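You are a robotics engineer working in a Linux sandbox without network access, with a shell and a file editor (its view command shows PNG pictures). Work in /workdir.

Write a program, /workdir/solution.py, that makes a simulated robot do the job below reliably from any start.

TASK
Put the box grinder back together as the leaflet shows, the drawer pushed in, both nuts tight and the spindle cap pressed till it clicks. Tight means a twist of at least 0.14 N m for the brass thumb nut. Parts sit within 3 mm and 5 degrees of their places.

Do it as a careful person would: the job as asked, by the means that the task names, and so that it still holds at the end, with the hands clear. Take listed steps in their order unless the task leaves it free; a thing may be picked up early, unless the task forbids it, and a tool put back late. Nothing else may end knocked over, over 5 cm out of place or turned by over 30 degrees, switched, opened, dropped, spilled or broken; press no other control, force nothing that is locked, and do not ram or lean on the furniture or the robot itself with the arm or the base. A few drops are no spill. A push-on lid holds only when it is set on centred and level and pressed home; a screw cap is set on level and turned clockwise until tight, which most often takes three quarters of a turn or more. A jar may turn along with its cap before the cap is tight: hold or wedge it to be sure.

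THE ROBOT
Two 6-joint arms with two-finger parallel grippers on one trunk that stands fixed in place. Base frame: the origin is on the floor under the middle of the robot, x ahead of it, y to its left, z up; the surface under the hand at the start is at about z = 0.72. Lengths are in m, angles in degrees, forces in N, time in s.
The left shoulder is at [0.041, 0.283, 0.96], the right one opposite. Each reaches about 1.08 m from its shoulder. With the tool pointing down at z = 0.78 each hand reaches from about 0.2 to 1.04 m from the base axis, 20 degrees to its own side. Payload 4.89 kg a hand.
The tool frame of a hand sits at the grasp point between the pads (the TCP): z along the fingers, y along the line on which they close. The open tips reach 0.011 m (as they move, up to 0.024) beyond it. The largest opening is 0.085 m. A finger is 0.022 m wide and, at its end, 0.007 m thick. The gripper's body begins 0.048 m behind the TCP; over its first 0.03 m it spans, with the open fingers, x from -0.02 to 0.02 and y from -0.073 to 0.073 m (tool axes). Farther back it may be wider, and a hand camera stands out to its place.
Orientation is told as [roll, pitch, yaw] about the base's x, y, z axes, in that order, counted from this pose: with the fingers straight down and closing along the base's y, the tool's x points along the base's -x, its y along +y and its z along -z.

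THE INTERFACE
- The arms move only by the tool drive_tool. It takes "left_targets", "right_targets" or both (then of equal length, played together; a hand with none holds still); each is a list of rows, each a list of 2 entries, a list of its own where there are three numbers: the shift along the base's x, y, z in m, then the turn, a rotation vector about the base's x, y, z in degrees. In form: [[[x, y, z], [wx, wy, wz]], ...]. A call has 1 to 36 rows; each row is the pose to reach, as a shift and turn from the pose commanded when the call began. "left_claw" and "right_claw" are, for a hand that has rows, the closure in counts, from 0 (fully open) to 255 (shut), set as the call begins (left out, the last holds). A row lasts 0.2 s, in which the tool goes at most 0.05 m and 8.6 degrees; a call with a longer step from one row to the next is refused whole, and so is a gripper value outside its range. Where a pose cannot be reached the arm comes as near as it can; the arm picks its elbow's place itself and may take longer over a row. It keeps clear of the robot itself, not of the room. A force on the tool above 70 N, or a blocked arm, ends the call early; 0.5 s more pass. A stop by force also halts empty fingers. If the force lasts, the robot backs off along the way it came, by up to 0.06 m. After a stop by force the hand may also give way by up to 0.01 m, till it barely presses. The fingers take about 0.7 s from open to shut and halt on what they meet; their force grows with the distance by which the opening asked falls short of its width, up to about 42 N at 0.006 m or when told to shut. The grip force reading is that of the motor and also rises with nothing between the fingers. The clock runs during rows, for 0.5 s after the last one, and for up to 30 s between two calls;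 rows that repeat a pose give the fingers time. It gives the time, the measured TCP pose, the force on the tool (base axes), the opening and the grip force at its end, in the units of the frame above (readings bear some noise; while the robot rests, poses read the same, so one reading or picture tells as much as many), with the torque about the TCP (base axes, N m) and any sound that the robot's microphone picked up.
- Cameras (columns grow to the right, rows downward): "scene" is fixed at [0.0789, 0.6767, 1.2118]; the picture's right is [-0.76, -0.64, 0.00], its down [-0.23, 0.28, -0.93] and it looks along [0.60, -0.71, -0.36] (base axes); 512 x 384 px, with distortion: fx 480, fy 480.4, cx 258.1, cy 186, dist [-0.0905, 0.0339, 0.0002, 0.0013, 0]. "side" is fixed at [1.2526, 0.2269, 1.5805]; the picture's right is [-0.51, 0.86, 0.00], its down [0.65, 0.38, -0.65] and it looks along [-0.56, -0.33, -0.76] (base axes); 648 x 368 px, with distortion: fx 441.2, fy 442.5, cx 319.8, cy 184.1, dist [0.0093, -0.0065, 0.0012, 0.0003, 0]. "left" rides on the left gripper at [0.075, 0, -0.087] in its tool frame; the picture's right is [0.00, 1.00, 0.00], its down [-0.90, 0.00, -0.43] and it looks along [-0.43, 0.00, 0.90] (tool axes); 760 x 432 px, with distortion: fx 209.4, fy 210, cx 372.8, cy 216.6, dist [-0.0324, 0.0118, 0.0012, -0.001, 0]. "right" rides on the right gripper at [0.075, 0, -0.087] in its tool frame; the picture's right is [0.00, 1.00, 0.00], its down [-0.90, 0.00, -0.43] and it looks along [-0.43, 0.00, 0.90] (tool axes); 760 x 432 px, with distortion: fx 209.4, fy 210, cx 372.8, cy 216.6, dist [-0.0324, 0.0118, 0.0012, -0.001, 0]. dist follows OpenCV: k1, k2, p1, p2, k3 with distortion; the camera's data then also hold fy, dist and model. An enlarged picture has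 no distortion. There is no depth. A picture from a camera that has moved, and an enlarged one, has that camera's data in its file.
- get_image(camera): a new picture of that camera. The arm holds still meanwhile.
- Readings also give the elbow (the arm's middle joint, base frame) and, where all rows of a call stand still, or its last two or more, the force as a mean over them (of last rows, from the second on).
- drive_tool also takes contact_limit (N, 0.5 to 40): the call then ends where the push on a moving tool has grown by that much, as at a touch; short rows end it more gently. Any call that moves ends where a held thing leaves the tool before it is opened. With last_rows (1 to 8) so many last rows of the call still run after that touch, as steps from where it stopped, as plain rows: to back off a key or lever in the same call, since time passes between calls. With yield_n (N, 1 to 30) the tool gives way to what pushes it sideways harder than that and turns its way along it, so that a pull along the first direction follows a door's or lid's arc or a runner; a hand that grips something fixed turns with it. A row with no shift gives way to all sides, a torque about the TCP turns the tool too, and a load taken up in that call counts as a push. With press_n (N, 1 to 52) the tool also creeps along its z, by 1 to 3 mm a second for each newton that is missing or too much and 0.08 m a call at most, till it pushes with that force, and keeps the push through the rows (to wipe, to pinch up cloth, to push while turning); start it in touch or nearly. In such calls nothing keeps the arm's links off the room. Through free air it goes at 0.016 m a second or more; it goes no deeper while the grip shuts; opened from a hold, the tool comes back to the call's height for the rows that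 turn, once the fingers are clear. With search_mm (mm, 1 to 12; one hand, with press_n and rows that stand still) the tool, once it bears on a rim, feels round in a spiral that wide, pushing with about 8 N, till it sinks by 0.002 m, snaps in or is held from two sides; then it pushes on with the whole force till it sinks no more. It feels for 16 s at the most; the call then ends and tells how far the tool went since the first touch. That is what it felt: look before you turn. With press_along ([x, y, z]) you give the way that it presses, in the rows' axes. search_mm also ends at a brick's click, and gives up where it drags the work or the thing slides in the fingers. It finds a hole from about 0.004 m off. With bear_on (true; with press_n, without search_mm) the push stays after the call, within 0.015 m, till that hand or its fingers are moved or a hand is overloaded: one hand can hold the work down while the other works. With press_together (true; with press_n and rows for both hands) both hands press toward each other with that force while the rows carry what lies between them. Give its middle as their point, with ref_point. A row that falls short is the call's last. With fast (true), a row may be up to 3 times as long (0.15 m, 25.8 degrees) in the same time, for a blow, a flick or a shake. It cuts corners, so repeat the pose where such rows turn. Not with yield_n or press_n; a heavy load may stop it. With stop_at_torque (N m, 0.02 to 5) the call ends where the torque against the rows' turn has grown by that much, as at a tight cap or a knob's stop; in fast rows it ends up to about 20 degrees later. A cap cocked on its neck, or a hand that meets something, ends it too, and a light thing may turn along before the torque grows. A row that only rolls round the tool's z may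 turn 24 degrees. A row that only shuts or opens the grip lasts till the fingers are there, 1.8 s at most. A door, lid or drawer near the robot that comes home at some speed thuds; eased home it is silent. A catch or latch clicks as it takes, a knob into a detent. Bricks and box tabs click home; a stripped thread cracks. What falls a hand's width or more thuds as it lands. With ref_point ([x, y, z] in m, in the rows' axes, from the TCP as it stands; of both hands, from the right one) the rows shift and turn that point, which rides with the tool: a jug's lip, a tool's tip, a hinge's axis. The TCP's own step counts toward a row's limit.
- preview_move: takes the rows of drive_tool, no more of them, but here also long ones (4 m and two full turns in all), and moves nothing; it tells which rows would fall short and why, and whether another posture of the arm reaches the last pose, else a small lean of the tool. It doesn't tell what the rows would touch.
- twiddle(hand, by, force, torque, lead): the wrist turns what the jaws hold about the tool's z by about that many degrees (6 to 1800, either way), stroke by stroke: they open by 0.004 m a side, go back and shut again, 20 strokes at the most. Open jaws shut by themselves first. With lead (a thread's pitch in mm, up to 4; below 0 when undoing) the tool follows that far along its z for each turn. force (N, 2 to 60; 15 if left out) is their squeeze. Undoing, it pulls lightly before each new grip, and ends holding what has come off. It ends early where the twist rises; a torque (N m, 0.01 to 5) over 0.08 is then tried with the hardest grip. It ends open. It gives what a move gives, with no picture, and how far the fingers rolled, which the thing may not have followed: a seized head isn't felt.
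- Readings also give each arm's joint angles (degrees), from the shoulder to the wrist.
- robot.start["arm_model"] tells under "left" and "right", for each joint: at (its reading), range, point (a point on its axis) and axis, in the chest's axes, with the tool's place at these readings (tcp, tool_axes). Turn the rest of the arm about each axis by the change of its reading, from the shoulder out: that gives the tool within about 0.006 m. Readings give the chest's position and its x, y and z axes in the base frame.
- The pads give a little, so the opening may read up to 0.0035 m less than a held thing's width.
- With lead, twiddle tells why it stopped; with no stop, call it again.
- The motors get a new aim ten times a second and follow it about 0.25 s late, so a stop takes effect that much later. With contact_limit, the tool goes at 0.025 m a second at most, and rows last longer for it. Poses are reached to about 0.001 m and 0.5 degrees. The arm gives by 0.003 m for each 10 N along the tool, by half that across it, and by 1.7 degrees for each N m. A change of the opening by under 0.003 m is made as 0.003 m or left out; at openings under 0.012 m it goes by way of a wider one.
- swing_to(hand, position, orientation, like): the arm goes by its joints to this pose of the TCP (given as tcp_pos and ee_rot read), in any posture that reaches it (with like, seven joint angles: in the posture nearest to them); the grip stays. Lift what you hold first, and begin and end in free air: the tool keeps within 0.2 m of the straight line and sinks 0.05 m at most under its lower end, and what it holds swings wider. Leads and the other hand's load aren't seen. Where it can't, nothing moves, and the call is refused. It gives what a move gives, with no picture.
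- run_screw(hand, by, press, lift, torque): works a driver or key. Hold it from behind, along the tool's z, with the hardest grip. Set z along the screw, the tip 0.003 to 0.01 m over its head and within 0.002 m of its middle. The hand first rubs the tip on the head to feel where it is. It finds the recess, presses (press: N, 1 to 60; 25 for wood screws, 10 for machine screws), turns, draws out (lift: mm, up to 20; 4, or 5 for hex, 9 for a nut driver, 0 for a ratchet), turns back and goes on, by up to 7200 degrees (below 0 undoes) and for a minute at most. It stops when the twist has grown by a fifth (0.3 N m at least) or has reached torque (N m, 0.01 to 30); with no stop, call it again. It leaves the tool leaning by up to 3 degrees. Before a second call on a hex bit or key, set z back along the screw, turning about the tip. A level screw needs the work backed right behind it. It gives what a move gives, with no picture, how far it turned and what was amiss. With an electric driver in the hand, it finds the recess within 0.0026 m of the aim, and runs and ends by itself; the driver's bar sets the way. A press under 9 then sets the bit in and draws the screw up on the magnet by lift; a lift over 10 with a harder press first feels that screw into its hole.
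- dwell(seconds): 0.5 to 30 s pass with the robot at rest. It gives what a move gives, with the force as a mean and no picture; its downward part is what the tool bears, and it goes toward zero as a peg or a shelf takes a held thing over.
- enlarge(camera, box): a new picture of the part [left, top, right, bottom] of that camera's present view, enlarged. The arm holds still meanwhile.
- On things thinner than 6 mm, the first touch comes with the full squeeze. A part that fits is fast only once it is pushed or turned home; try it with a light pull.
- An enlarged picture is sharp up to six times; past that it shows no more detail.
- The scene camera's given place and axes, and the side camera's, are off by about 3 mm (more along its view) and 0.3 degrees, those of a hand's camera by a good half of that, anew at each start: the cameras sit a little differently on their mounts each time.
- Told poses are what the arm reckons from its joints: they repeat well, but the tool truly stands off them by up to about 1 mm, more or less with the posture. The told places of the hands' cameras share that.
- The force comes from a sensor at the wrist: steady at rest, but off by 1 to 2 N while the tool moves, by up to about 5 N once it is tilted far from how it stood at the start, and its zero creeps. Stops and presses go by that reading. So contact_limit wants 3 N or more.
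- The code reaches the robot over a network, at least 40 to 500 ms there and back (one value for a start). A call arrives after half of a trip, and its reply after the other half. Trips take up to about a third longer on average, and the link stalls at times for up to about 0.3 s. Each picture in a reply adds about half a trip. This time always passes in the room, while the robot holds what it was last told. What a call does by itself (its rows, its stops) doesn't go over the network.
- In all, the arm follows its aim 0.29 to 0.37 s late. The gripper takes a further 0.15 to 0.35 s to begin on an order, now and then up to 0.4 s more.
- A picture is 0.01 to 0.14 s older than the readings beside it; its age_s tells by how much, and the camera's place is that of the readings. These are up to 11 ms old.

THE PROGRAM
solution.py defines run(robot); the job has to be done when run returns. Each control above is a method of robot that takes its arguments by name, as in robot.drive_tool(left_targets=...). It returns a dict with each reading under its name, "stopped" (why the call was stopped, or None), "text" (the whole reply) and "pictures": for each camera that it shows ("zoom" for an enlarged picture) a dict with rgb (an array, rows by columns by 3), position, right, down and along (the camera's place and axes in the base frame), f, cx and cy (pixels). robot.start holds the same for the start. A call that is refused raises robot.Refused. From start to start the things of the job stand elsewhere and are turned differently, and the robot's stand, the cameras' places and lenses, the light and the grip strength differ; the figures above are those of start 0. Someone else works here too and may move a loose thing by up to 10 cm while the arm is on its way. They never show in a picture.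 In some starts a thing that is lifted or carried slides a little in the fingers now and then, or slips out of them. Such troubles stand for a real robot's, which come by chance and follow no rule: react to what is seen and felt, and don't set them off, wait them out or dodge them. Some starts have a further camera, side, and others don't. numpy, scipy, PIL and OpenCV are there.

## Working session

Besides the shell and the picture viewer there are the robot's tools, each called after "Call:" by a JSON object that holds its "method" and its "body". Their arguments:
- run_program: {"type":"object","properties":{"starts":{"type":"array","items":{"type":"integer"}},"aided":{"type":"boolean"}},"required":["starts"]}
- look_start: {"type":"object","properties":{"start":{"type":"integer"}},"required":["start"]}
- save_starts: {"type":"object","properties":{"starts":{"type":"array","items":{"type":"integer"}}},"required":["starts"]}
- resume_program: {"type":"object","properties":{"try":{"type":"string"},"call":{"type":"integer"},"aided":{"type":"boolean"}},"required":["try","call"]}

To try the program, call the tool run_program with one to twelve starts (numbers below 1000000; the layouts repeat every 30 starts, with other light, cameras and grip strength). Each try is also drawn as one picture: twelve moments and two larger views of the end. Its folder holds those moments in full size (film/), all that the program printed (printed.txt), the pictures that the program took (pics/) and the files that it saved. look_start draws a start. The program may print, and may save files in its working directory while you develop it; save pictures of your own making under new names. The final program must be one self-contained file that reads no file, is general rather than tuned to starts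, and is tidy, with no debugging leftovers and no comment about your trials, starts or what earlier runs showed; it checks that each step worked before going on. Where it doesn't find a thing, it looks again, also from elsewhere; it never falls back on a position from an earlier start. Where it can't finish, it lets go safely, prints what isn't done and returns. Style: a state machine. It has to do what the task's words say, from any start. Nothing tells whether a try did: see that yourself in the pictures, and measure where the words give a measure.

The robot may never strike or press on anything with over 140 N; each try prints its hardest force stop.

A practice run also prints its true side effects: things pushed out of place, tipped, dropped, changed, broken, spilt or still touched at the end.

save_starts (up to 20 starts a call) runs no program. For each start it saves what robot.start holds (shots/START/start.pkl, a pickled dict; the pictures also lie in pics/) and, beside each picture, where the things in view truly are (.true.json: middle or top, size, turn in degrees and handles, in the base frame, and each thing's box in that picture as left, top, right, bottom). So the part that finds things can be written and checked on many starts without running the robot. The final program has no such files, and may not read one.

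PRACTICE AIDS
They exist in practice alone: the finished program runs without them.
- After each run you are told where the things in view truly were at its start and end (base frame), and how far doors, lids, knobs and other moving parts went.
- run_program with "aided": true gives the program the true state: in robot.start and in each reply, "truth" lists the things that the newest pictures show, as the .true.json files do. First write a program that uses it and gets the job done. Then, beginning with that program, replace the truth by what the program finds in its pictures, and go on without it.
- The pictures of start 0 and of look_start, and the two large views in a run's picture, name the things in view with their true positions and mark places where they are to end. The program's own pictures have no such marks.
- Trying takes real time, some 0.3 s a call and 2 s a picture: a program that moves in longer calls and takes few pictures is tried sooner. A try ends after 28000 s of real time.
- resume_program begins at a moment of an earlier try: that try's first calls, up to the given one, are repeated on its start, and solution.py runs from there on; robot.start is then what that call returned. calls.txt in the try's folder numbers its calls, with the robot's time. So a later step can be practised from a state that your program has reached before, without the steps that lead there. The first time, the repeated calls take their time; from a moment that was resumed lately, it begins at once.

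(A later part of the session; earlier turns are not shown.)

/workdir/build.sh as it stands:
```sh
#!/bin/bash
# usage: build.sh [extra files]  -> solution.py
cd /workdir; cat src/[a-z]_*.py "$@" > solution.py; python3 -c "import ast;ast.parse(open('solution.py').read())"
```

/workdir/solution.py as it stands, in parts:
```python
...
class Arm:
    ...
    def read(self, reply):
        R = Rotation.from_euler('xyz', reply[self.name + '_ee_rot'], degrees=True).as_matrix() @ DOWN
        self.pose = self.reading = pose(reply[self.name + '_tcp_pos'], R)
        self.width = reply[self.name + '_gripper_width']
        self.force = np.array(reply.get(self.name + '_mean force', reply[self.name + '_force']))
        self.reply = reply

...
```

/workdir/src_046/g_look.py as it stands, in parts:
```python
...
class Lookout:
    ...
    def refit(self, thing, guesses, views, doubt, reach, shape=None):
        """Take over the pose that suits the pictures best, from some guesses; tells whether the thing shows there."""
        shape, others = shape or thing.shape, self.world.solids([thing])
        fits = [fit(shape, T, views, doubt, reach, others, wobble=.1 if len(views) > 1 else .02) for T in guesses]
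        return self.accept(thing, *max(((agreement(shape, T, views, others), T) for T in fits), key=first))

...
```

Call:
{"method": "run_program", "body": {"starts": [229,211,212,213,215,216,217,218,222,225], "aided": true}}

```text
start 229: the program ran to its end; ended at 941 s after 473 calls; force stops 0; side effects: none; picture: runs/048_start229/film.png
truly, at the start (base frame, m): grinder box middle [0.788, 0.036, 0.775], turned 122.0 degrees; grounds drawer middle [0.702, -0.115, 0.751], turned -90.0 degrees; burr ring middle [0.614, 0.044, 0.738], turned 10.0 degrees; burr spindle middle [0.985, 0.037, 0.728], turned -86.0 degrees; grinder hopper middle [0.825, 0.275, 0.751], turned 0.0 degrees; grinder crank middle [0.65, -0.198, 0.744], turned 2.0 degrees; brass thumb nut middle [0.686, -0.253, 0.736], turned 123.0 degrees; brass thumb nut middle [0.872, -0.216, 0.736], turned 29.0 degrees; spindle cap middle [0.827, -0.298, 0.729], turned 12.0 degrees; grey work board middle [0.765, 0.03, 0.73], turned -90.0 degrees
truly, at the end (base frame, m): grinder box middle [0.694, 0.151, 0.775], turned -103.0 degrees; grounds drawer middle [0.672, 0.157, 0.761], turned -103.0 degrees; burr ring middle [0.694, 0.152, 0.807], turned 77.0 degrees; burr spindle middle [0.693, 0.152, 0.832], turned 79.0 degrees; grinder hopper middle [0.693, 0.152, 0.829], turned -59.0 degrees; grinder crank middle [0.686, 0.115, 0.865], turned -101.0 degrees; brass thumb nut middle [0.73, 0.094, 0.818], turned 111.0 degrees; brass thumb nut middle [0.658, 0.209, 0.818], turned 93.0 degrees; spindle cap middle [0.693, 0.151, 0.874], turned 30.0 degrees; sandwich press switch middle [0.67, -0.709, 0.928], turned to -7.0 degrees (shut -7.0, open 7.0)
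truly, parts that move: sandwich press switch turns from -7 (shut) to 7 (open) degrees: -7 at the start, -7 to -7 on the way, -7 at the end; kitchen scale tare button slides from 0 (shut) to 2 (open) mm: -0 at the start, -0 to -0 on the way, -0 at the end; sandwich press plate turns from 0 (shut) to 100 (open) degrees: -0 at the start, -0 to -0 on the way, -0 at the end
carry: the spindle has slipped out of the fingers
carry: the cap has slipped out of the fingers
the grinder is together

start 211: the program ran to its end; ended at 786 s after 352 calls; force stops 0; side effects: none; picture: runs/048_start211/film.png
truly, at the start (base frame, m): grinder box middle [0.732, -0.114, 0.775], turned 172.0 degrees; grounds drawer middle [0.662, 0.035, 0.75], turned -11.0 degrees; burr ring middle [0.698, 0.229, 0.739], turned 70.0 degrees; burr spindle middle [0.908, -0.205, 0.772], turned 37.0 degrees; grinder hopper middle [0.883, 0.209, 0.751], turned -1.0 degrees; grinder crank middle [0.796, -0.339, 0.744], turned 147.0 degrees; brass thumb nut middle [0.757, -0.232, 0.736], turned 124.0 degrees; brass thumb nut middle [0.727, -0.292, 0.736], turned 176.0 degrees; spindle cap middle [0.877, -0.337, 0.737], turned 86.0 degrees; grey work board middle [0.82, -0.035, 0.73], turned -91.0 degrees
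truly, at the end (base frame, m): grinder box middle [0.732, -0.114, 0.775], turned 172.0 degrees; grounds drawer middle [0.735, -0.091, 0.761], turned 172.0 degrees; burr ring middle [0.732, -0.114, 0.807], turned -8.0 degrees; burr spindle middle [0.732, -0.114, 0.832], turned -9.0 degrees; grinder hopper middle [0.732, -0.114, 0.829], turned 37.0 degrees; grinder crank middle [0.694, -0.108, 0.865], turned 171.0 degrees; brass thumb nut middle [0.787, -0.073, 0.818], turned 74.0 degrees; brass thumb nut middle [0.678, -0.154, 0.818], turned 166.0 degrees; spindle cap middle [0.731, -0.114, 0.874], turned 66.0 degrees
truly, parts that move: kitchen scale tare button slides from 0 (shut) to 2 (open) mm: -0 at the start, -0 to -0 on the way, -0 at the end
the grinder is together

start 212: the program ran to its end; ended at 957 s after 419 calls; force stops 0; side effects: none; picture: runs/048_start212/film.png
truly, at the start (base frame, m): grinder box middle [0.773, 0.013, 0.775], turned 173.0 degrees; grounds drawer middle [0.725, -0.219, 0.751], turned 168.0 degrees; burr ring middle [0.631, 0.083, 0.739], turned -99.0 degrees; burr spindle middle [0.942, -0.16, 0.764], turned 156.0 degrees; grinder hopper middle [0.825, 0.175, 0.751], turned 0.0 degrees; grinder crank middle [0.871, -0.351, 0.744], turned -106.0 degrees; brass thumb nut middle [0.66, -0.357, 0.736], turned 65.0 degrees; brass thumb nut middle [0.733, -0.387, 0.73], turned 156.0 degrees; spindle cap middle [0.802, -0.36, 0.737], turned 143.0 degrees; grey work board middle [0.765, -0.07, 0.73], turned -90.0 degrees
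truly, at the end (base frame, m): grinder box middle [0.768, 0.005, 0.775], turned -66.0 degrees; grounds drawer middle [0.748, -0.003, 0.761], turned -66.0 degrees; burr ring middle [0.768, 0.005, 0.807], turned -67.0 degrees; burr spindle middle [0.768, 0.005, 0.832], turned -157.0 degrees; grinder hopper middle [0.768, 0.005, 0.829], turned -22.0 degrees; grinder crank middle [0.783, -0.03, 0.865], turned -67.0 degrees; brass thumb nut middle [0.705, 0.03, 0.818], turned 83.0 degrees; brass thumb nut middle [0.832, -0.019, 0.818], turned -73.0 degrees; spindle cap middle [0.769, 0.005, 0.874], turned -157.0 degrees
truly, parts that move: sandwich press switch turns from -7 (shut) to 7 (open) degrees: -7 at the start, -7 to -7 on the way, -7 at the end; kitchen scale tare button slides from 0 (shut) to 2 (open) mm: -0 at the start, -0 to -0 on the way, -0 at the end
the grinder is together

start 213: the program ran to its end; ended at 988 s after 469 calls; force stops 0; side effects: none; picture: runs/048_start213/film.png
truly, at the start (base frame, m): grinder box middle [0.689, -0.013, 0.775], turned 77.0 degrees; grounds drawer middle [0.606, -0.146, 0.749], turned -91.0 degrees; burr ring middle [0.611, 0.133, 0.737], turned 45.0 degrees; burr spindle middle [0.944, 0.024, 0.764], turned 5.0 degrees; grinder hopper middle [0.825, 0.275, 0.751], turned 0.0 degrees; grinder crank middle [0.906, -0.185, 0.744], turned -112.0 degrees; brass thumb nut middle [0.72, -0.337, 0.727], turned 77.0 degrees; brass thumb nut middle [0.807, -0.323, 0.727], turned -179.0 degrees; spindle cap middle [0.864, -0.271, 0.737], turned 142.0 degrees; grey work board middle [0.765, 0.03, 0.73], turned -90.0 degrees
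truly, at the end (base frame, m): grinder box middle [0.693, 0.016, 0.775], turned 18.0 degrees; grounds drawer middle [0.7, -0.006, 0.761], turned 18.0 degrees; burr ring middle [0.693, 0.016, 0.807], turned 17.0 degrees; burr spindle middle [0.693, 0.016, 0.832], turned 17.0 degrees; grinder hopper middle [0.693, 0.016, 0.829], turned 63.0 degrees; grinder crank middle [0.729, 0.027, 0.865], turned 18.0 degrees; brass thumb nut middle [0.662, -0.045, 0.818], turned 95.0 degrees; brass thumb nut middle [0.724, 0.076, 0.818], turned -143.0 degrees; spindle cap middle [0.694, 0.016, 0.874], turned -170.0 degrees; sandwich press switch middle [0.67, -0.709, 0.928], turned to -7.0 degrees (shut -7.0, open 7.0)
truly, parts that move: sandwich press switch turns from -7 (shut) to 7 (open) degrees: -7 at the start, -7 to -7 on the way, -7 at the end; sandwich press plate turns from 0 (shut) to 100 (open) degrees: -0 at the start, -0 to -0 on the way, -0 at the end
pick: the ring is no longer where it was
the grinder is together

start 215: the program ran to its end; ended at 904 s after 403 calls; force stops 0; side effects: none; picture: runs/048_start215/film.png
truly, at the start (base frame, m): grinder box middle [0.822, 0.108, 0.775], turned 145.0 degrees; grounds drawer middle [0.75, -0.065, 0.751], turned -88.0 degrees; burr ring middle [0.718, 0.273, 0.739], turned 77.0 degrees; burr spindle middle [1.028, 0.078, 0.728], turned 92.0 degrees; grinder hopper middle [0.861, 0.328, 0.751], turned 2.0 degrees; grinder crank middle [0.832, -0.245, 0.742], turned 89.0 degrees; brass thumb nut middle [0.933, -0.178, 0.736], turned 36.0 degrees; brass thumb nut middle [0.732, -0.205, 0.736], turned -19.0 degrees; spindle cap middle [0.892, -0.211, 0.737], turned 120.0 degrees
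truly, at the end (base frame, m): grinder box middle [0.753, 0.096, 0.775], turned -95.0 degrees; grounds drawer middle [0.73, 0.098, 0.761], turned -95.0 degrees; burr ring middle [0.753, 0.096, 0.807], turned 86.0 degrees; burr spindle middle [0.753, 0.096, 0.832], turned -4.0 degrees; grinder hopper middle [0.753, 0.096, 0.829], turned -50.0 degrees; grinder crank middle [0.75, 0.059, 0.865], turned -94.0 degrees; brass thumb nut middle [0.797, 0.044, 0.818], turned 17.0 degrees; brass thumb nut middle [0.709, 0.148, 0.818], turned -28.0 degrees; spindle cap middle [0.753, 0.096, 0.874], turned 158.0 degrees; sandwich press switch middle [0.72, -0.659, 0.928], turned to -7.0 degrees (shut -7.0, open 7.0)
truly, parts that move: sandwich press switch turns from -7 (shut) to 7 (open) degrees: -7 at the start, -7 to -7 on the way, -7 at the end; sandwich press plate turns from 0 (shut) to 100 (open) degrees: -0 at the start, -0 to -0 on the way, -0 at the end; kitchen scale tare button slides from 0 (shut) to 2 (open) mm: -0 at the start, -0 to -0 on the way, -0 at the end
the grinder is together

start 216: the program ran to its end; ended at 869 s after 467 calls; force stops 0; side effects: none; picture: runs/048_start216/film.png
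truly, at the start (base frame, m): grinder box middle [0.764, -0.046, 0.775], turned -29.0 degrees; grounds drawer middle [0.604, -0.271, 0.75], turned -123.0 degrees; burr ring middle [0.613, 0.069, 0.737], turned -63.0 degrees; burr spindle middle [0.984, -0.171, 0.728], turned 102.0 degrees; grinder hopper middle [0.825, 0.175, 0.751], turned 0.0 degrees; grinder crank middle [0.88, -0.341, 0.744], turned 73.0 degrees; brass thumb nut middle [0.72, -0.315, 0.736], turned -90.0 degrees; brass thumb nut middle [0.755, -0.297, 0.736], turned -95.0 degrees; spindle cap middle [0.809, -0.417, 0.728], turned -27.0 degrees; grey work board middle [0.765, -0.07, 0.73], turned -90.0 degrees
truly, at the end (base frame, m): grinder box middle [0.763, -0.046, 0.775], turned -30.0 degrees; grounds drawer middle [0.752, -0.066, 0.761], turned -30.0 degrees; burr ring middle [0.763, -0.046, 0.807], turned -30.0 degrees; burr spindle middle [0.763, -0.047, 0.832], turned 150.0 degrees; grinder hopper middle [0.763, -0.046, 0.829], turned 16.0 degrees; grinder crank middle [0.796, -0.065, 0.865], turned -29.0 degrees; brass thumb nut middle [0.829, -0.028, 0.818], turned -81.0 degrees; brass thumb nut middle [0.698, -0.064, 0.818], turned -87.0 degrees; spindle cap middle [0.764, -0.047, 0.874], turned 18.0 degrees
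truly, parts that move: sandwich press switch turns from -7 (shut) to 7 (open) degrees: -7 at the start, -7 to -7 on the way, -7 at the end; kitchen scale tare button slides from 0 (shut) to 2 (open) mm: -0 at the start, -0 to -0 on the way, -0 at the end
insert: the drawer has slid in the fingers
carry: the spindle has slipped out of the fingers
pick: the first nut has slipped out of the fingers
the grinder is together

start 217: the program ran to its end; ended at 836 s after 406 calls; force stops 0; side effects: none; picture: runs/048_start217/film.png
truly, at the start (base frame, m): grinder box middle [0.779, -0.006, 0.775], turned -180.0 degrees; grounds drawer middle [0.654, -0.21, 0.75], turned 13.0 degrees; burr ring middle [0.725, 0.208, 0.739], turned -163.0 degrees; burr spindle middle [0.94, 0.008, 0.772], turned 54.0 degrees; grinder hopper middle [0.858, 0.185, 0.751], turned 2.0 degrees; grinder crank middle [0.91, -0.312, 0.744], turned 52.0 degrees; brass thumb nut middle [0.719, -0.425, 0.727], turned -48.0 degrees; brass thumb nut middle [0.817, -0.431, 0.727], turned 79.0 degrees; spindle cap middle [0.912, -0.406, 0.728], turned -135.0 degrees
truly, at the end (base frame, m): grinder box middle [0.779, -0.005, 0.775], turned -134.0 degrees; grounds drawer middle [0.763, 0.011, 0.761], turned -135.0 degrees; burr ring middle [0.779, -0.006, 0.807], turned -134.0 degrees; burr spindle middle [0.779, -0.005, 0.832], turned 46.0 degrees; grinder hopper middle [0.779, -0.005, 0.829], turned -90.0 degrees; grinder crank middle [0.753, -0.032, 0.865], turned -134.0 degrees; brass thumb nut middle [0.78, -0.073, 0.818], turned -24.0 degrees; brass thumb nut middle [0.779, 0.063, 0.818], turned 100.0 degrees; spindle cap middle [0.779, -0.006, 0.874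], turned -120.0 degrees
truly, parts that move: sandwich press switch turns from -7 (shut) to 7 (open) degrees: -7 at the start, -7 to -7 on the way, -7 at the end; kitchen scale tare button slides from 0 (shut) to 2 (open) mm: -0 at the start, -0 to -0 on the way, -0 at the end
insert: the right arm was stopped: stopped in row 2 (right hand): the force on the tool changed by as much as was asked; the commanded pose now lies on the row's line, as far along as the tool got
the grinder is together

start 218: the program ran to its end; ended at 791 s after 408 calls; force stops 0; side effects: none; picture: runs/048_start218/film.png
truly, at the start (base frame, m): grinder box middle [0.855, -0.14, 0.775], turned 109.0 degrees; grounds drawer middle [0.712, -0.301, 0.751], turned 53.0 degrees; burr ring middle [0.836, -0.009, 0.739], turned -23.0 degrees; burr spindle middle [1.044, -0.228, 0.764], turned 137.0 degrees; grinder hopper middle [0.925, 0.125, 0.751], turned 0.0 degrees; grinder crank middle [0.842, -0.476, 0.735], turned -164.0 degrees; brass thumb nut middle [0.869, -0.417, 0.736], turned -107.0 degrees; brass thumb nut middle [0.814, -0.412, 0.736], turned 64.0 degrees; spindle cap middle [0.917, -0.351, 0.737], turned -54.0 degrees
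truly, at the end (base frame, m): grinder box middle [0.645, -0.117, 0.766], turned 94.0 degrees; grounds drawer middle [0.667, -0.115, 0.752], turned 94.0 degrees; burr ring middle [0.645, -0.116, 0.798], turned -86.0 degrees; burr spindle middle [0.645, -0.116, 0.823], turned 94.0 degrees; grinder hopper middle [0.645, -0.116, 0.82], turned -41.0 degrees; grinder crank middle [0.642, -0.079, 0.856], turned 94.0 degrees; brass thumb nut middle [0.593, -0.073, 0.809], turned -96.0 degrees; brass thumb nut middle [0.697, -0.161, 0.809], turned 60.0 degrees; spindle cap middle [0.645, -0.116, 0.865], turned -83.0 degrees
truly, parts that move: sandwich press switch turns from -7 (shut) to 7 (open) degrees: -7 at the start, -7 to -7 on the way, -7 at the end; sandwich press plate turns from 0 (shut) to 100 (open) degrees: -0 at the start, -0 to -0 on the way, -0 at the end
the grinder is together

start 222: the program ran to its end; ended at 830 s after 408 calls; force stops 0; side effects: none; picture: runs/048_start222/film.png
truly, at the start (base frame, m): grinder box middle [0.766, 0.152, 0.775], turned -89.0 degrees; grounds drawer middle [0.681, -0.027, 0.751], turned 82.0 degrees; burr ring middle [0.642, 0.132, 0.739], turned -78.0 degrees; burr spindle middle [0.97, 0.219, 0.728], turned 110.0 degrees; grinder hopper middle [0.825, 0.325, 0.751], turned 0.0 degrees; grinder crank middle [0.764, -0.282, 0.735], turned 12.0 degrees; brass thumb nut middle [0.635, -0.218, 0.736], turned 176.0 degrees; brass thumb nut middle [0.868, -0.224, 0.736], turned -68.0 degrees; spindle cap middle [0.809, -0.202, 0.737], turned 5.0 degrees; sandwich press switch middle [0.67, -0.659, 0.928], turned to -7.0 degrees (shut -7.0, open 7.0); leaflet middle [1.034, -0.303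, 0.853], turned -88.0 degrees; grey work board middle [0.765, 0.08, 0.73], turned -90.0 degrees
truly, at the end (base frame, m): grinder box middle [0.516, 0.095, 0.766], turned -74.0 degrees; grounds drawer middle [0.494, 0.089, 0.752], turned -74.0 degrees; burr ring middle [0.516, 0.095, 0.798], turned -75.0 degrees; burr spindle middle [0.516, 0.095, 0.823], turned 107.0 degrees; grinder hopper middle [0.516, 0.095, 0.82], turned -29.0 degrees; grinder crank middle [0.528, 0.059, 0.856], turned -73.0 degrees; brass thumb nut middle [0.575, 0.062, 0.809], turned 179.0 degrees; brass thumb nut middle [0.457, 0.128, 0.809], turned -61.0 degrees; spindle cap middle [0.517, 0.094, 0.865], turned -24.0 degrees; sandwich press switch middle [0.67, -0.659, 0.928], turned to -7.0 degrees (shut -7.0, open 7.0)
truly, parts that move: sandwich press switch turns from -7 (shut) to 7 (open) degrees: -7 at the start, -7 to -7 on the way, -7 at the end; sandwich press plate turns from 0 (shut) to 100 (open) degrees: -0 at the start, -0 to -0 on the way, -0 at the end; kitchen scale tare button slides from 0 (shut) to 2 (open) mm: -0 at the start, -0 to -0 on the way, -0 at the end
the grinder is together

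start 225: the program ran to its end; ended at 888 s after 479 calls; force stops 0; side effects: none; picture: runs/048_start225/film.png
truly, at the start (base frame, m): grinder box middle [0.678, 0.117, 0.775], turned 97.0 degrees; grounds drawer middle [0.692, -0.046, 0.751], turned 3.0 degrees; burr ring middle [0.642, 0.361, 0.739], turned -133.0 degrees; burr spindle middle [0.76, 0.26, 0.772], turned -112.0 degrees; grinder hopper middle [0.777, 0.337, 0.751], turned 1.0 degrees; grinder crank middle [0.836, -0.183, 0.744], turned 97.0 degrees; brass thumb nut middle [0.628, -0.179, 0.736], turned -51.0 degrees; brass thumb nut middle [0.668, -0.237, 0.731], turned -5.0 degrees; spindle cap middle [0.775, -0.185, 0.737], turned -103.0 degrees; blue shorts middle [0.826, 0.533, 0.752], its own corners (two of the hem, then the upper outer ends) [[0.813, 0.487, 0.721], [0.939, 0.499, 0.721], [0.945, 0.607, 0.726], [0.813, 0.633, 0.723]], the middle of its top edge [0.903, 0.558, 0.721], 18% lying open; grey work board middle [0.722, 0.09, 0.73], turned -89.0 degrees
truly, at the end (base frame, m): grinder box middle [0.65, 0.134, 0.775], turned 7.0 degrees; grounds drawer middle [0.653, 0.112, 0.761], turned 7.0 degrees; burr ring middle [0.65, 0.134, 0.807], turned -172.0 degrees; burr spindle middle [0.65, 0.134, 0.832], turned -84.0 degrees; grinder hopper middle [0.65, 0.134, 0.829], turned 52.0 degrees; grinder crank middle [0.687, 0.138, 0.865], turned 6.0 degrees; brass thumb nut middle [0.692, 0.187, 0.818], turned -38.0 degrees; brass thumb nut middle [0.608, 0.08, 0.818], turned -68.0 degrees; spindle cap middle [0.651, 0.134, 0.874], turned -39.0 degrees; sandwich press switch middle [0.62, -0.659, 0.928], turned to -7.0 degrees (shut -7.0, open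 7.0)
truly, parts that move: sandwich press plate turns from 0 (shut) to 100 (open) degrees: -0 at the start, -0 to -0 on the way, -0 at the end; sandwich press switch turns from -7 (shut) to 7 (open) degrees: -7 at the start, -7 to -7 on the way, -7 at the end
pick: the fingers did not close on the second nut
the grinder is together
```

```bash
cd /workdir; for d in runs/048_start*; do echo $d $(grep -o "## pick .*" $d/log.txt | sort | uniq -c | awk '$1>1{printf "%s×%s%s ",$1,$4,$5}') "search:" $(grep -c search_mm $d/log.txt) "blocked:" $(grep -c blocked $d/log.txt) "falsefits:" $(grep -c "refit.*False" $d/log.txt); done; grep -B14 -A22 "!!" runs/048_start217/log.txt | cut -c1-170; echo; grep -B5 -A2 "!!" runs/048_start225/log.txt | cut -c1-170
```

```text
runs/048_start211 search: 0 blocked: 0 falsefits: 1
runs/048_start212 2×firstnut search: 0 blocked: 0 falsefits: 1
runs/048_start213 2×ring search: 1 blocked: 0 falsefits: 2
runs/048_start215 2×spindle search: 0 blocked: 0 falsefits: 1
runs/048_start216 2×firstnut 3×spindle search: 1 blocked: 0 falsefits: 2
runs/048_start217 search: 0 blocked: 0 falsefits: 2
runs/048_start218 search: 0 blocked: 0 falsefits: 0
runs/048_start222 2×spindle search: 0 blocked: 0 falsefits: 0
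runs/048_start225 4×secondnut search: 2 blocked: 0 falsefits: 0
runs/048_start229 3×cap 3×spindle search: 0 blocked: 0 falsefits: 1
[142s c69 v33]   doorway 84 0.61
[142s c69 v33] ## choose box
[148s c73 v35]   search drawer 0.88 (657.6 -206.5 727.3 y13.6 t9.7)
[148s c73 v35] ## pick drawer
[148s c73 v35]   pick right 0 c0.0 lean 0 tilt 10 (657.6 -206.5 727.3 y13.6 t9.7)
[152s c75 v36]   refit drawer True 0.85 d[-0.48 -0.1  -0.11] r[-0.13  0.13  0.09]
[161s c79 v36] ## carry drawer
[161s c80 v37]   grip drawer [0.88, 0.88] d[-0.14  0.25  0.01] r[-0.41 -0.27  0.24] w70.8
[161s c80 v37]   place seat (0.0 -57.5 9.8 y0.0 t0.0) c0.0
[168s c82 v38]   refit box True 0.93 d[ 0.13 -0.09  0.09] r[ 0.06 -0.01 -0.07]
[171s c83 v38] ## insert drawer
[171s c84 v39]   refit box False 0.0 d[0. 0. 0.] r[0. 0. 0.]
[171s c85 v40]   grip drawer [0.84, 0.85] d[ 0.56 -0.32  0.07] r[ 0.29  0.98 -0.01] w70.8
[174s c86 v40]     drive_tool {'contact_limit': 6} | stopped in row 2 (right hand): touch
[174s c86 v40] !!  Trouble the right arm was stopped: stopped in row 2 (right hand): the force on the tool changed by as much as was asked; the commanded pose now lies on
[174s c86 v40] ## recover drawer
[176s c87 v40] ## carry drawer
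[176s c88 v41]   grip drawer [0.72, 0.87] d[2.47 0.02 2.91] r[ 0.06  4.81 -0.17] w70.8
[176s c88 v41]   place seat (0.0 -57.5 9.8 y0.0 t0.0) c0.0
[180s c90 v42]   refit box True 0.93 d[ 0.47 -0.37  0.17] r[0.08 0.08 0.06]
[184s c91 v42] ## insert drawer
[184s c92 v43]   refit box False 0.0 d[0. 0. 0.] r[0. 0. 0.]
[184s c93 v44]   grip drawer [0.86, 0.85] d[ 0.17 -0.07  0.11] r[0.06 0.27 0.06] w70.8
[192s c96 v44] short drawer d[-27.91  27.31  -0.08] r[0.08 0.18 0.07] [ 0.2  0.3 -0.2]
[196s c97 v44] short drawer d[-0.08 -0.16 -0.38] r[0.08 0.18 0.17] [0.2 0.2 0. ]
[199s c99 v44] ## fasten drawer
[207s c102 v44]       TRUE grounds drawer [760.  14. 761.] -135.0 0
[209s c103 v44]     drive_tool {'contact_limit': 3} | stopped in row 8 (right hand): touch
[209s c103 v44]       TRUE grounds drawer [763.  10. 761.] -135.0 0
[215s c106 v44] ## verify drawer
[222s c110 v46]   refit box True 0.84 d[ 0.45 -1.4   0.13] r[-0.06 -0.12 -0.14]
[225s c113 v48]   refit box True 0.84 d[ 0.13 -0.45 -0.46] r[-0.08  0.05 -0.24]
[225s c113 v48]   refit drawer True 0.87 (-0.3 -20.9 9.2 y0.3 t0.4)
[225s c113 v48] placed drawer True (-0.3 -20.9 9.2 y0.3 t0.4)
[225s c113 v48] ## choose drawer
[232s c117 v50]   search ring 1.07 (724.9 207.4 728.6 y17.0 t0.2)
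[232s c117 v50] ## pick ring

[530s c288 v95]   search second nut 1.07 (490.7 -63.4 720.5 y-0.0 t0.6)
[530s c288 v95] ## pick second nut
[530s c288 v95]   pick left 0 c0.0 lean 0 tilt 0 (490.7 -63.3 720.3 y-39.8 t0.0)
[539s c291 v96]   refit second nut True 0.89 d[0.13 0.05 0.07] r[-0.04 -0.03  0.  ]
[540s c292 v96]       TRUE brass thumb nut [ 496. -127.  727.] -69.0 0
[544s c294 v96] !!  Trouble the fingers did not close on the second nut
[544s c294 v96] ## recover second nut
[550s c297 v96] ## choose second nut
```

```bash
cd /workdir && ./build.sh && rm -rf src_049 && cp -r src src_049 && cp solution.py v/sol_049.py && md5sum solution.py && python -c "
import ast;s=open('solution.py').read();ast.parse(s);exec(compile(s,'s','exec'),{});print(len(s.splitlines()),max(map(len,s.splitlines())))" && grep -nE "open\(|pickle|truth|LOG|print\(" solution.py; head -24 solution.py
```

```text
ac037ef40d647f6127013209c9fe72e3  solution.py
2329 120
1960:                print(f'{state.name.lower()}: {trouble}')
2130:        print('not done: ' + ', '.join(undone) if undone else 'the grinder is together')
"""Put the box grinder together as its leaflet shows: drawer, burr ring, spindle, hopper, two nuts, crank and cap.

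The hand cameras find each part by matching a model of its shape and colours to their pictures. A planner picks a grip
with which the part can be put in; a part that lies badly is first set down in a better attitude, and a box that stands
badly is first shifted. The part is measured again between the fingers, put in by touch, fastened, and looked at in its
place. The class Job, at the end of this file, is the state machine that leads through these steps.
"""

import collections
import contextlib
import enum
import functools
import itertools
import operator
import re

import cv2
import numpy as np
from scipy.spatial import cKDTree
from scipy.spatial.transform import Rotation

MM = 1e-3
X, Y, Z = np.eye(3)
first = operator.itemgetter(0)
```

Call:
{"method": "run_program", "body": {"starts": [251,252,253,254,255,256,257,258,259,260]}}

```text
start 251: the program ran to its end; ended at 798 s after 361 calls; force stops 0; side effects: none; picture: runs/049_start251/film.png
truly, at the start (base frame, m): grinder box middle [0.795, 0.03, 0.775], turned -90.0 degrees; grounds drawer middle [0.651, -0.045, 0.749], turned -27.0 degrees; burr ring middle [0.7, 0.227, 0.739], turned 62.0 degrees; burr spindle middle [0.908, -0.126, 0.772], turned -47.0 degrees; grinder hopper middle [0.875, 0.275, 0.751], turned 0.0 degrees; grinder crank middle [0.759, -0.294, 0.741], turned -152.0 degrees; brass thumb nut middle [0.947, -0.346, 0.727], turned -153.0 degrees; brass thumb nut middle [0.685, -0.234, 0.736], turned 38.0 degrees; spindle cap middle [0.853, -0.219, 0.737], turned 38.0 degrees; sandwich press switch middle [0.72, -0.709, 0.928], turned to -7.0 degrees (shut -7.0, open 7.0)
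truly, at the end (base frame, m): grinder box middle [0.795, 0.031, 0.775], turned -90.0 degrees; grounds drawer middle [0.773, 0.031, 0.761], turned -90.0 degrees; burr ring middle [0.795, 0.031, 0.807], turned -91.0 degrees; burr spindle middle [0.795, 0.031, 0.832], turned 0.0 degrees; grinder hopper middle [0.795, 0.031, 0.829], turned -45.0 degrees; grinder crank middle [0.795, -0.007, 0.865], turned -90.0 degrees; brass thumb nut middle [0.843, -0.018, 0.818], turned -132.0 degrees; brass thumb nut middle [0.747, 0.079, 0.818], turned 48.0 degrees; spindle cap middle [0.795, 0.03, 0.874], turned 93.0 degrees; sandwich press switch middle [0.72, -0.709, 0.928], turned to -7.0 degrees (shut -7.0, open 7.0)
truly, parts that move: sandwich press switch turns from -7 (shut) to 7 (open) degrees: -7 at the start, -7 to -7 on the way, -7 at the end; sandwich press plate turns from 0 (shut) to 100 (open) degrees: -0 at the start, -0 to -0 on the way, -0 at the end; kitchen scale tare button slides from 0 (shut) to 2 (open) mm: -0 at the start, -0 to -0 on the way, -0 at the end
pick: the hopper is no longer where it was
the grinder is together

start 252: the program ran to its end; ended at 982 s after 517 calls; force stops 0; side effects: none; picture: runs/049_start252/film.png
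truly, at the start (base frame, m): grinder box middle [0.766, 0.152, 0.775], turned -89.0 degrees; grounds drawer middle [0.681, -0.027, 0.751], turned 82.0 degrees; burr ring middle [0.642, 0.132, 0.739], turned -78.0 degrees; burr spindle middle [0.97, 0.219, 0.728], turned 110.0 degrees; grinder hopper middle [0.825, 0.325, 0.751], turned 0.0 degrees; grinder crank middle [0.764, -0.282, 0.735], turned 12.0 degrees; brass thumb nut middle [0.635, -0.218, 0.736], turned 176.0 degrees; brass thumb nut middle [0.868, -0.224, 0.736], turned -68.0 degrees; spindle cap middle [0.809, -0.202, 0.737], turned 5.0 degrees; grey work board middle [0.765, 0.08, 0.73], turned -90.0 degrees
truly, at the end (base frame, m): grinder box middle [0.514, 0.093, 0.766], turned -76.0 degrees; grounds drawer middle [0.493, 0.087, 0.752], turned -76.0 degrees; burr ring middle [0.515, 0.093, 0.798], turned -75.0 degrees; burr spindle middle [0.515, 0.093, 0.823], turned 105.0 degrees; grinder hopper middle [0.515, 0.093, 0.82], turned -31.0 degrees; grinder crank middle [0.524, 0.057, 0.856], turned -75.0 degrees; brass thumb nut middle [0.573, 0.058, 0.809], turned 177.0 degrees; brass thumb nut middle [0.456, 0.128, 0.809], turned -58.0 degrees; spindle cap middle [0.515, 0.093, 0.865], turned -36.0 degrees
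truly, parts that move: sandwich press switch turns from -7 (shut) to 7 (open) degrees: -7 at the start, -7 to -7 on the way, -7 at the end; sandwich press plate turns from 0 (shut) to 100 (open) degrees: -0 at the start, -0 to -0 on the way, -0 at the end; kitchen scale tare button slides from 0 (shut) to 2 (open) mm: -0 at the start, -0 to -0 on the way, -0 at the end
pick: the drawer is no longer where it was
the grinder is together

start 253: the program ran to its end; ended at 997 s after 513 calls; force stops 0; side effects: none; picture: runs/049_start253/film.png
truly, at the start (base frame, m): grinder box middle [0.879, -0.039, 0.775], turned -161.0 degrees; grounds drawer middle [0.802, -0.215, 0.751], turned -90.0 degrees; burr ring middle [0.805, 0.092, 0.739], turned -13.0 degrees; burr spindle middle [1.02, 0.019, 0.764], turned 148.0 degrees; grinder hopper middle [0.925, 0.175, 0.751], turned 0.0 degrees; grinder crank middle [0.983, -0.297, 0.744], turned -90.0 degrees; brass thumb nut middle [0.874, -0.348, 0.736], turned 116.0 degrees; brass thumb nut middle [0.816, -0.374, 0.736], turned 124.0 degrees; spindle cap middle [0.957, -0.368, 0.737], turned 12.0 degrees; grey work board middle [0.865, -0.07, 0.73], turned -90.0 degrees
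truly, at the end (base frame, m): grinder box middle [0.793, -0.025, 0.775], turned -101.0 degrees; grounds drawer middle [0.771, -0.02, 0.761], turned -101.0 degrees; burr ring middle [0.792, -0.025, 0.807], turned -101.0 degrees; burr spindle middle [0.793, -0.025, 0.832], turned 77.0 degrees; grinder hopper middle [0.793, -0.025, 0.829], turned -56.0 degrees; grinder crank middle [0.784, -0.061, 0.865], turned -103.0 degrees; brass thumb nut middle [0.755, 0.032, 0.818], turned 138.0 degrees; brass thumb nut middle [0.831, -0.081, 0.818], turned 142.0 degrees; spindle cap middle [0.793, -0.025, 0.874], turned -34.0 degrees
truly, parts that move: sandwich press switch turns from -7 (shut) to 7 (open) degrees: -7 at the start, -7 to -7 on the way, -7 at the end; kitchen scale tare button slides from 0 (shut) to 2 (open) mm: -0 at the start, -0 to -0 on the way, -0 at the end
pick: the ring is no longer where it was
insert: the hopper does not show between the fingers
insert: the cap does not show between the fingers
the grinder is together

start 254: the program ran to its end; ended at 919 s after 457 calls; force stops 0; side effects: none; picture: runs/049_start254/film.png
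truly, at the start (base frame, m): grinder box middle [0.72, 0.051, 0.775], turned 88.0 degrees; grounds drawer middle [0.661, -0.179, 0.751], turned -10.0 degrees; burr ring middle [0.666, 0.179, 0.739], turned -135.0 degrees; burr spindle middle [0.866, -0.084, 0.772], turned 103.0 degrees; grinder hopper middle [0.806, 0.229, 0.751], turned 0.0 degrees; grinder crank middle [0.883, -0.324, 0.744], turned -72.0 degrees; brass thumb nut middle [0.663, -0.292, 0.736], turned 40.0 degrees; brass thumb nut middle [0.793, -0.377, 0.727], turned 175.0 degrees; spindle cap middle [0.826, -0.309, 0.737], turned -128.0 degrees; blue shorts middle [0.876, 0.433, 0.752], its own corners (two of the hem, then the upper outer ends) [[0.863, 0.387, 0.721], [0.989, 0.399, 0.721], [0.994, 0.507, 0.726], [0.863, 0.533, 0.723]], the middle of its top edge [0.953, 0.458, 0.721], 18% lying open; grey work board middle [0.748, -0.016, 0.73], turned -90.0 degrees
truly, at the end (base frame, m): grinder box middle [0.677, 0.013, 0.775], turned 88.0 degrees; grounds drawer middle [0.7, 0.013, 0.761], turned 88.0 degrees; burr ring middle [0.677, 0.013, 0.807], turned -91.0 degrees; burr spindle middle [0.678, 0.014, 0.832], turned 178.0 degrees; grinder hopper middle [0.678, 0.014, 0.829], turned -47.0 degrees; grinder crank middle [0.679, 0.052, 0.865], turned 88.0 degrees; brass thumb nut middle [0.723, -0.037, 0.818], turned 40.0 degrees; brass thumb nut middle [0.631, 0.063, 0.818], turned -178.0 degrees; spindle cap middle [0.678, 0.015, 0.874], turned -35.0 degrees
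truly, parts that move: sandwich press switch turns from -7 (shut) to 7 (open) degrees: -7 at the start, -7 to -7 on the way, -7 at the end
insert: the crank has slid in the fingers
the grinder is together

start 255: the program ran to its end; ended at 1041 s after 482 calls; force stops 0; side effects: none; picture: runs/049_start255/film.png
truly, at the start (base frame, m): grinder box middle [0.678, 0.117, 0.775], turned 97.0 degrees; grounds drawer middle [0.692, -0.046, 0.751], turned 3.0 degrees; burr ring middle [0.642, 0.361, 0.739], turned -133.0 degrees; burr spindle middle [0.76, 0.26, 0.772], turned -112.0 degrees; grinder hopper middle [0.777, 0.337, 0.751], turned 1.0 degrees; grinder crank middle [0.836, -0.183, 0.744], turned 97.0 degrees; brass thumb nut middle [0.628, -0.179, 0.736], turned -51.0 degrees; brass thumb nut middle [0.668, -0.237, 0.731], turned -5.0 degrees; spindle cap middle [0.775, -0.185, 0.737], turned -103.0 degrees; blue shorts middle [0.826, 0.533, 0.752], its own corners (two of the hem, then the upper outer ends) [[0.813, 0.487, 0.721], [0.939, 0.499, 0.721], [0.945, 0.607, 0.726], [0.813, 0.633, 0.723]], the middle of its top edge [0.903, 0.558, 0.721], 18% lying open; sandwich press switch middle [0.62, -0.659, 0.928], turned to -7.0 degrees (shut -7.0, open 7.0); leaflet middle [0.995, -0.3, 0.853], turned -90.0 degrees
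truly, at the end (base frame, m): grinder box middle [0.654, 0.119, 0.775], turned 7.0 degrees; grounds drawer middle [0.656, 0.097, 0.761], turned 7.0 degrees; burr ring middle [0.653, 0.119, 0.807], turned -173.0 degrees; burr spindle middle [0.653, 0.119, 0.832], turned -173.0 degrees; grinder hopper middle [0.653, 0.119, 0.829], turned 52.0 degrees; grinder crank middle [0.691, 0.123, 0.865], turned 7.0 degrees; brass thumb nut middle [0.696, 0.172, 0.818], turned -40.0 degrees; brass thumb nut middle [0.612, 0.065, 0.818], turned -80.0 degrees; spindle cap middle [0.654, 0.119, 0.874], turned -133.0 degrees; sandwich press switch middle [0.62, -0.659, 0.928], turned to -7.0 degrees (shut -7.0, open 7.0)
truly, parts that move: sandwich press switch turns from -7 (shut) to 7 (open) degrees: -7 at the start, -7 to -7 on the way, -7 at the end; sandwich press plate turns from 0 (shut) to 100 (open) degrees: -0 at the start, -0 to -0 on the way, -0 at the end; kitchen scale tare button slides from 0 (shut) to 2 (open) mm: -0 at the start, -0 to -0 on the way, -0 at the end
pick: the hopper has slipped out of the fingers
carry: the hopper has slipped out of the fingers
pick: the first nut has slipped out of the fingers
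the grinder is together

start 256: the program ran to its end; ended at 1005 s after 557 calls; force stops 0; side effects: none; picture: runs/049_start256/film.png
truly, at the start (base frame, m): grinder box middle [0.677, 0.086, 0.775], turned -70.0 degrees; grounds drawer middle [0.653, -0.048, 0.751], turned -90.0 degrees; burr ring middle [0.644, 0.311, 0.739], turned 130.0 degrees; burr spindle middle [0.812, 0.108, 0.772], turned -127.0 degrees; grinder hopper middle [0.775, 0.342, 0.751], turned 0.0 degrees; grinder crank middle [0.833, -0.13, 0.744], turned -90.0 degrees; brass thumb nut middle [0.759, -0.282, 0.727], turned -71.0 degrees; brass thumb nut middle [0.639, -0.176, 0.736], turned 77.0 degrees; spindle cap middle [0.773, -0.169, 0.737], turned -73.0 degrees; leaflet middle [0.989, -0.295, 0.853], turned -90.0 degrees; sandwich press switch middle [0.62, -0.659, 0.928], turned to -7.0 degrees (shut -7.0, open 7.0)
truly, at the end (base frame, m): grinder box middle [0.609, 0.113, 0.775], turned -69.0 degrees; grounds drawer middle [0.588, 0.105, 0.761], turned -69.0 degrees; burr ring middle [0.609, 0.113, 0.807], turned 110.0 degrees; burr spindle middle [0.609, 0.113, 0.832], turned -69.0 degrees; grinder hopper middle [0.609, 0.113, 0.829], turned -24.0 degrees; grinder crank middle [0.623, 0.078, 0.865], turned -69.0 degrees; brass thumb nut middle [0.547, 0.141, 0.818], turned 73.0 degrees; brass thumb nut middle [0.671, 0.085, 0.818], turned 96.0 degrees; spindle cap middle [0.609, 0.112, 0.874], turned -8.0 degrees; sandwich press switch middle [0.62, -0.659, 0.928], turned to -7.0 degrees (shut -7.0, open 7.0)
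truly, parts that move: sandwich press switch turns from -7 (shut) to 7 (open) degrees: -7 at the start, -7 to -7 on the way, -7 at the end; sandwich press plate turns from 0 (shut) to 100 (open) degrees: -0 at the start, -0 to -0 on the way, -0 at the end; kitchen scale tare button slides from 0 (shut) to 2 (open) mm: -0 at the start, -0 to -0 on the way, -0 at the end; mill crank turns from 0 (shut) to 360 (open) degrees: 0 at the start, 0 to 0 on the way, 0 at the end
pick: the drawer has slipped out of the fingers
carry: the box has slipped out of the fingers
carry: the box was no longer where it had been
carry: the second nut has slipped out of the fingers
pick: the right arm was stopped: stopped in row 2 (right hand): the force on the tool changed by as much as was asked; the commanded pose now lies on the row's line, as far along as the tool got
carry: the second nut has slipped out of the fingers
the grinder is together

start 257: the program ran to its end; ended at 1121 s after 574 calls; force stops 0; side effects: none; picture: runs/049_start257/film.png
truly, at the start (base frame, m): grinder box middle [0.692, 0.08, 0.775], turned 123.0 degrees; grounds drawer middle [0.702, -0.063, 0.751], turned -89.0 degrees; burr ring middle [0.63, 0.236, 0.739], turned 15.0 degrees; burr spindle middle [0.824, 0.213, 0.772], turned 50.0 degrees; grinder hopper middle [0.818, 0.328, 0.751], turned 1.0 degrees; grinder crank middle [0.877, -0.226, 0.744], turned 129.0 degrees; brass thumb nut middle [0.73, -0.201, 0.736], turned 15.0 degrees; brass thumb nut middle [0.659, -0.218, 0.736], turned -117.0 degrees; spindle cap middle [0.807, -0.26, 0.728], turned 167.0 degrees; grey work board middle [0.762, 0.083, 0.73], turned -89.0 degrees
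truly, at the end (base frame, m): grinder box middle [0.692, 0.079, 0.775], turned 3.0 degrees; grounds drawer middle [0.694, 0.057, 0.761], turned 3.0 degrees; burr ring middle [0.692, 0.079, 0.807], turned 3.0 degrees; burr spindle middle [0.692, 0.079, 0.832], turned 2.0 degrees; grinder hopper middle [0.692, 0.079, 0.829], turned 48.0 degrees; grinder crank middle [0.73, 0.08, 0.865], turned 2.0 degrees; brass thumb nut middle [0.646, 0.029, 0.818], turned 31.0 degrees; brass thumb nut middle [0.738, 0.129, 0.818], turned 178.0 degrees; spindle cap middle [0.693, 0.079, 0.874], turned 151.0 degrees; sandwich press switch middle [0.67, -0.659, 0.928], turned to -7.0 degrees (shut -7.0, open 7.0)
truly, parts that move: sandwich press switch turns from -7 (shut) to 7 (open) degrees: -7 at the start, -7 to -7 on the way, -7 at the end; sandwich press plate turns from 0 (shut) to 100 (open) degrees: -0 at the start, -0 to -0 on the way, -0 at the end
insert: the drawer has slid in the fingers
insert: the drawer has slid in the fingers
insert: the ring has slid in the fingers
carry: the first nut has slipped out of the fingers
carry: the crank has slipped out of the fingers
insert: the crank has slid in the fingers
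insert: the crank has slid in the fingers
the grinder is together

start 258: the program ran to its end; ended at 864 s after 444 calls; force stops 0; side effects: none; picture: runs/049_start258/film.png
truly, at the start (base frame, m): grinder box middle [0.686, 0.115, 0.775], turned -140.0 degrees; grounds drawer middle [0.631, -0.136, 0.751], turned -85.0 degrees; burr ring middle [0.639, 0.291, 0.739], turned -5.0 degrees; burr spindle middle [0.91, 0.066, 0.772], turned -12.0 degrees; grinder hopper middle [0.825, 0.275, 0.751], turned 0.0 degrees; grinder crank middle [0.903, -0.302, 0.741], turned 99.0 degrees; brass thumb nut middle [0.779, -0.272, 0.736], turned 155.0 degrees; brass thumb nut middle [0.662, -0.219, 0.736], turned -138.0 degrees; spindle cap middle [0.812, -0.317, 0.728], turned -47.0 degrees; sandwich press switch middle [0.67, -0.709, 0.928], turned to -7.0 degrees (shut -7.0, open 7.0)
truly, at the end (base frame, m): grinder box middle [0.687, 0.115, 0.775], turned -95.0 degrees; grounds drawer middle [0.664, 0.118, 0.761], turned -95.0 degrees; burr ring middle [0.687, 0.116, 0.807], turned -95.0 degrees; burr spindle middle [0.687, 0.116, 0.832], turned -4.0 degrees; grinder hopper middle [0.687, 0.116, 0.829], turned -50.0 degrees; grinder crank middle [0.684, 0.078, 0.865], turned -94.0 degrees; brass thumb nut middle [0.643, 0.168, 0.818], turned 159.0 degrees; brass thumb nut middle [0.73, 0.063, 0.818], turned -150.0 degrees; spindle cap middle [0.687, 0.115, 0.874], turned 1.0 degrees; sandwich press switch middle [0.67, -0.709, 0.928], turned to -7.0 degrees (shut -7.0, open 7.0)
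truly, parts that move: sandwich press switch turns from -7 (shut) to 7 (open) degrees: -7 at the start, -7 to -7 on the way, -7 at the end; kitchen scale tare button slides from 0 (shut) to 2 (open) mm: -0 at the start, -0 to -0 on the way, -0 at the end; sandwich press plate turns from 0 (shut) to 100 (open) degrees: -0 at the start, -0 to -0 on the way, -0 at the end
carry: the drawer has slipped out of the fingers
pick: the drawer has slipped out of the fingers
pick: the second nut has slipped out of the fingers
insert: the crank has slid in the fingers
insert: the crank has slid in the fingers
the grinder is together

start 259: the program ran to its end; ended at 1141 s after 483 calls; force stops 0; side effects: none; picture: runs/049_start259/film.png
truly, at the start (base frame, m): grinder box middle [0.788, 0.036, 0.775], turned 122.0 degrees; grounds drawer middle [0.702, -0.115, 0.751], turned -90.0 degrees; burr ring middle [0.614, 0.044, 0.738], turned 10.0 degrees; burr spindle middle [0.985, 0.037, 0.728], turned -86.0 degrees; grinder hopper middle [0.825, 0.275, 0.751], turned 0.0 degrees; grinder crank middle [0.65, -0.198, 0.744], turned 2.0 degrees; brass thumb nut middle [0.686, -0.253, 0.736], turned 123.0 degrees; brass thumb nut middle [0.872, -0.216, 0.736], turned 29.0 degrees; spindle cap middle [0.827, -0.298, 0.729], turned 12.0 degrees; blue shorts middle [0.876, 0.483, 0.752], its own corners (two of the hem, then the upper outer ends) [[0.863, 0.437, 0.721], [0.989, 0.449, 0.721], [0.994, 0.557, 0.726], [0.863, 0.583, 0.723]], the middle of its top edge [0.953, 0.508, 0.721], 18% lying open; grey work board middle [0.765, 0.03, 0.73], turned -90.0 degrees
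truly, at the end (base frame, m): grinder box middle [0.742, 0.034, 0.775], turned -163.0 degrees; grounds drawer middle [0.736, 0.055, 0.761], turned -163.0 degrees; burr ring middle [0.742, 0.034, 0.807], turned 16.0 degrees; burr spindle middle [0.742, 0.034, 0.832], turned 106.0 degrees; grinder hopper middle [0.742, 0.033, 0.829], turned 62.0 degrees; grinder crank middle [0.706, 0.023, 0.865], turned -164.0 degrees; brass thumb nut middle [0.71, -0.027, 0.818], turned 128.0 degrees; brass thumb nut middle [0.774, 0.094, 0.818], turned 40.0 degrees; spindle cap middle [0.742, 0.033, 0.874], turned 137.0 degrees; sandwich press switch middle [0.67, -0.709, 0.928], turned to -7.0 degrees (shut -7.0, open 7.0)
truly, parts that move: sandwich press switch turns from -7 (shut) to 7 (open) degrees: -7 at the start, -7 to -7 on the way, -7 at the end; kitchen scale tare button slides from 0 (shut) to 2 (open) mm: -0 at the start, -0 to -0 on the way, -0 at the end; sandwich press plate turns from 0 (shut) to 100 (open) degrees: -0 at the start, -0 to -0 on the way, -0 at the end
pick: the cap is no longer where it was
the grinder is together

start 260: the program ran to its end; ended at 1073 s after 570 calls; force stops 0; side effects: none; picture: runs/049_start260/film.png
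truly, at the start (base frame, m): grinder box middle [0.677, -0.01, 0.775], turned 179.0 degrees; grounds drawer middle [0.648, -0.17, 0.751], turned -43.0 degrees; burr ring middle [0.665, 0.249, 0.735], turned 15.0 degrees; burr spindle middle [0.969, -0.132, 0.728], turned 87.0 degrees; grinder hopper middle [0.825, 0.175, 0.751], turned 0.0 degrees; grinder crank middle [0.938, -0.326, 0.73], turned -98.0 degrees; brass thumb nut middle [0.843, -0.462, 0.727], turned 155.0 degrees; brass thumb nut middle [0.624, -0.342, 0.736], turned 20.0 degrees; spindle cap middle [0.863, -0.344, 0.737], turned 2.0 degrees; blue shorts middle [0.876, 0.383, 0.752], its own corners (two of the hem, then the upper outer ends) [[0.863, 0.337, 0.721], [0.989, 0.349, 0.721], [0.994, 0.457, 0.726], [0.863, 0.483, 0.723]], the middle of its top edge [0.953, 0.408, 0.721], 18% lying open; sandwich press switch middle [0.67, -0.809, 0.928], turned to -7.0 degrees (shut -7.0, open 7.0)
truly, at the end (base frame, m): grinder box middle [0.677, -0.01, 0.775], turned 178.0 degrees; grounds drawer middle [0.678, 0.012, 0.761], turned 178.0 degrees; burr ring middle [0.677, -0.01, 0.807], turned -2.0 degrees; burr spindle middle [0.677, -0.01, 0.832], turned 88.0 degrees; grinder hopper middle [0.677, -0.01, 0.829], turned 43.0 degrees; grinder crank middle [0.64, -0.008, 0.865], turned 178.0 degrees; brass thumb nut middle [0.628, -0.057, 0.818], turned -177.0 degrees; brass thumb nut middle [0.726, 0.037, 0.818], turned 30.0 degrees; spindle cap middle [0.677, -0.009, 0.874], turned 78.0 degrees
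truly, parts that move: sandwich press switch turns from -7 (shut) to 7 (open) degrees: -7 at the start, -7 to -7 on the way, -7 at the end; sandwich press plate turns from 0 (shut) to 100 (open) degrees: -0 at the start, -0 to -0 on the way, -0 at the end
insert: the hopper has slid in the fingers
insert: the hopper has slid in the fingers
insert: the cap does not show between the fingers
pick: the cap has slipped out of the fingers
insert: the cap does not show between the fingers
the grinder is together
```

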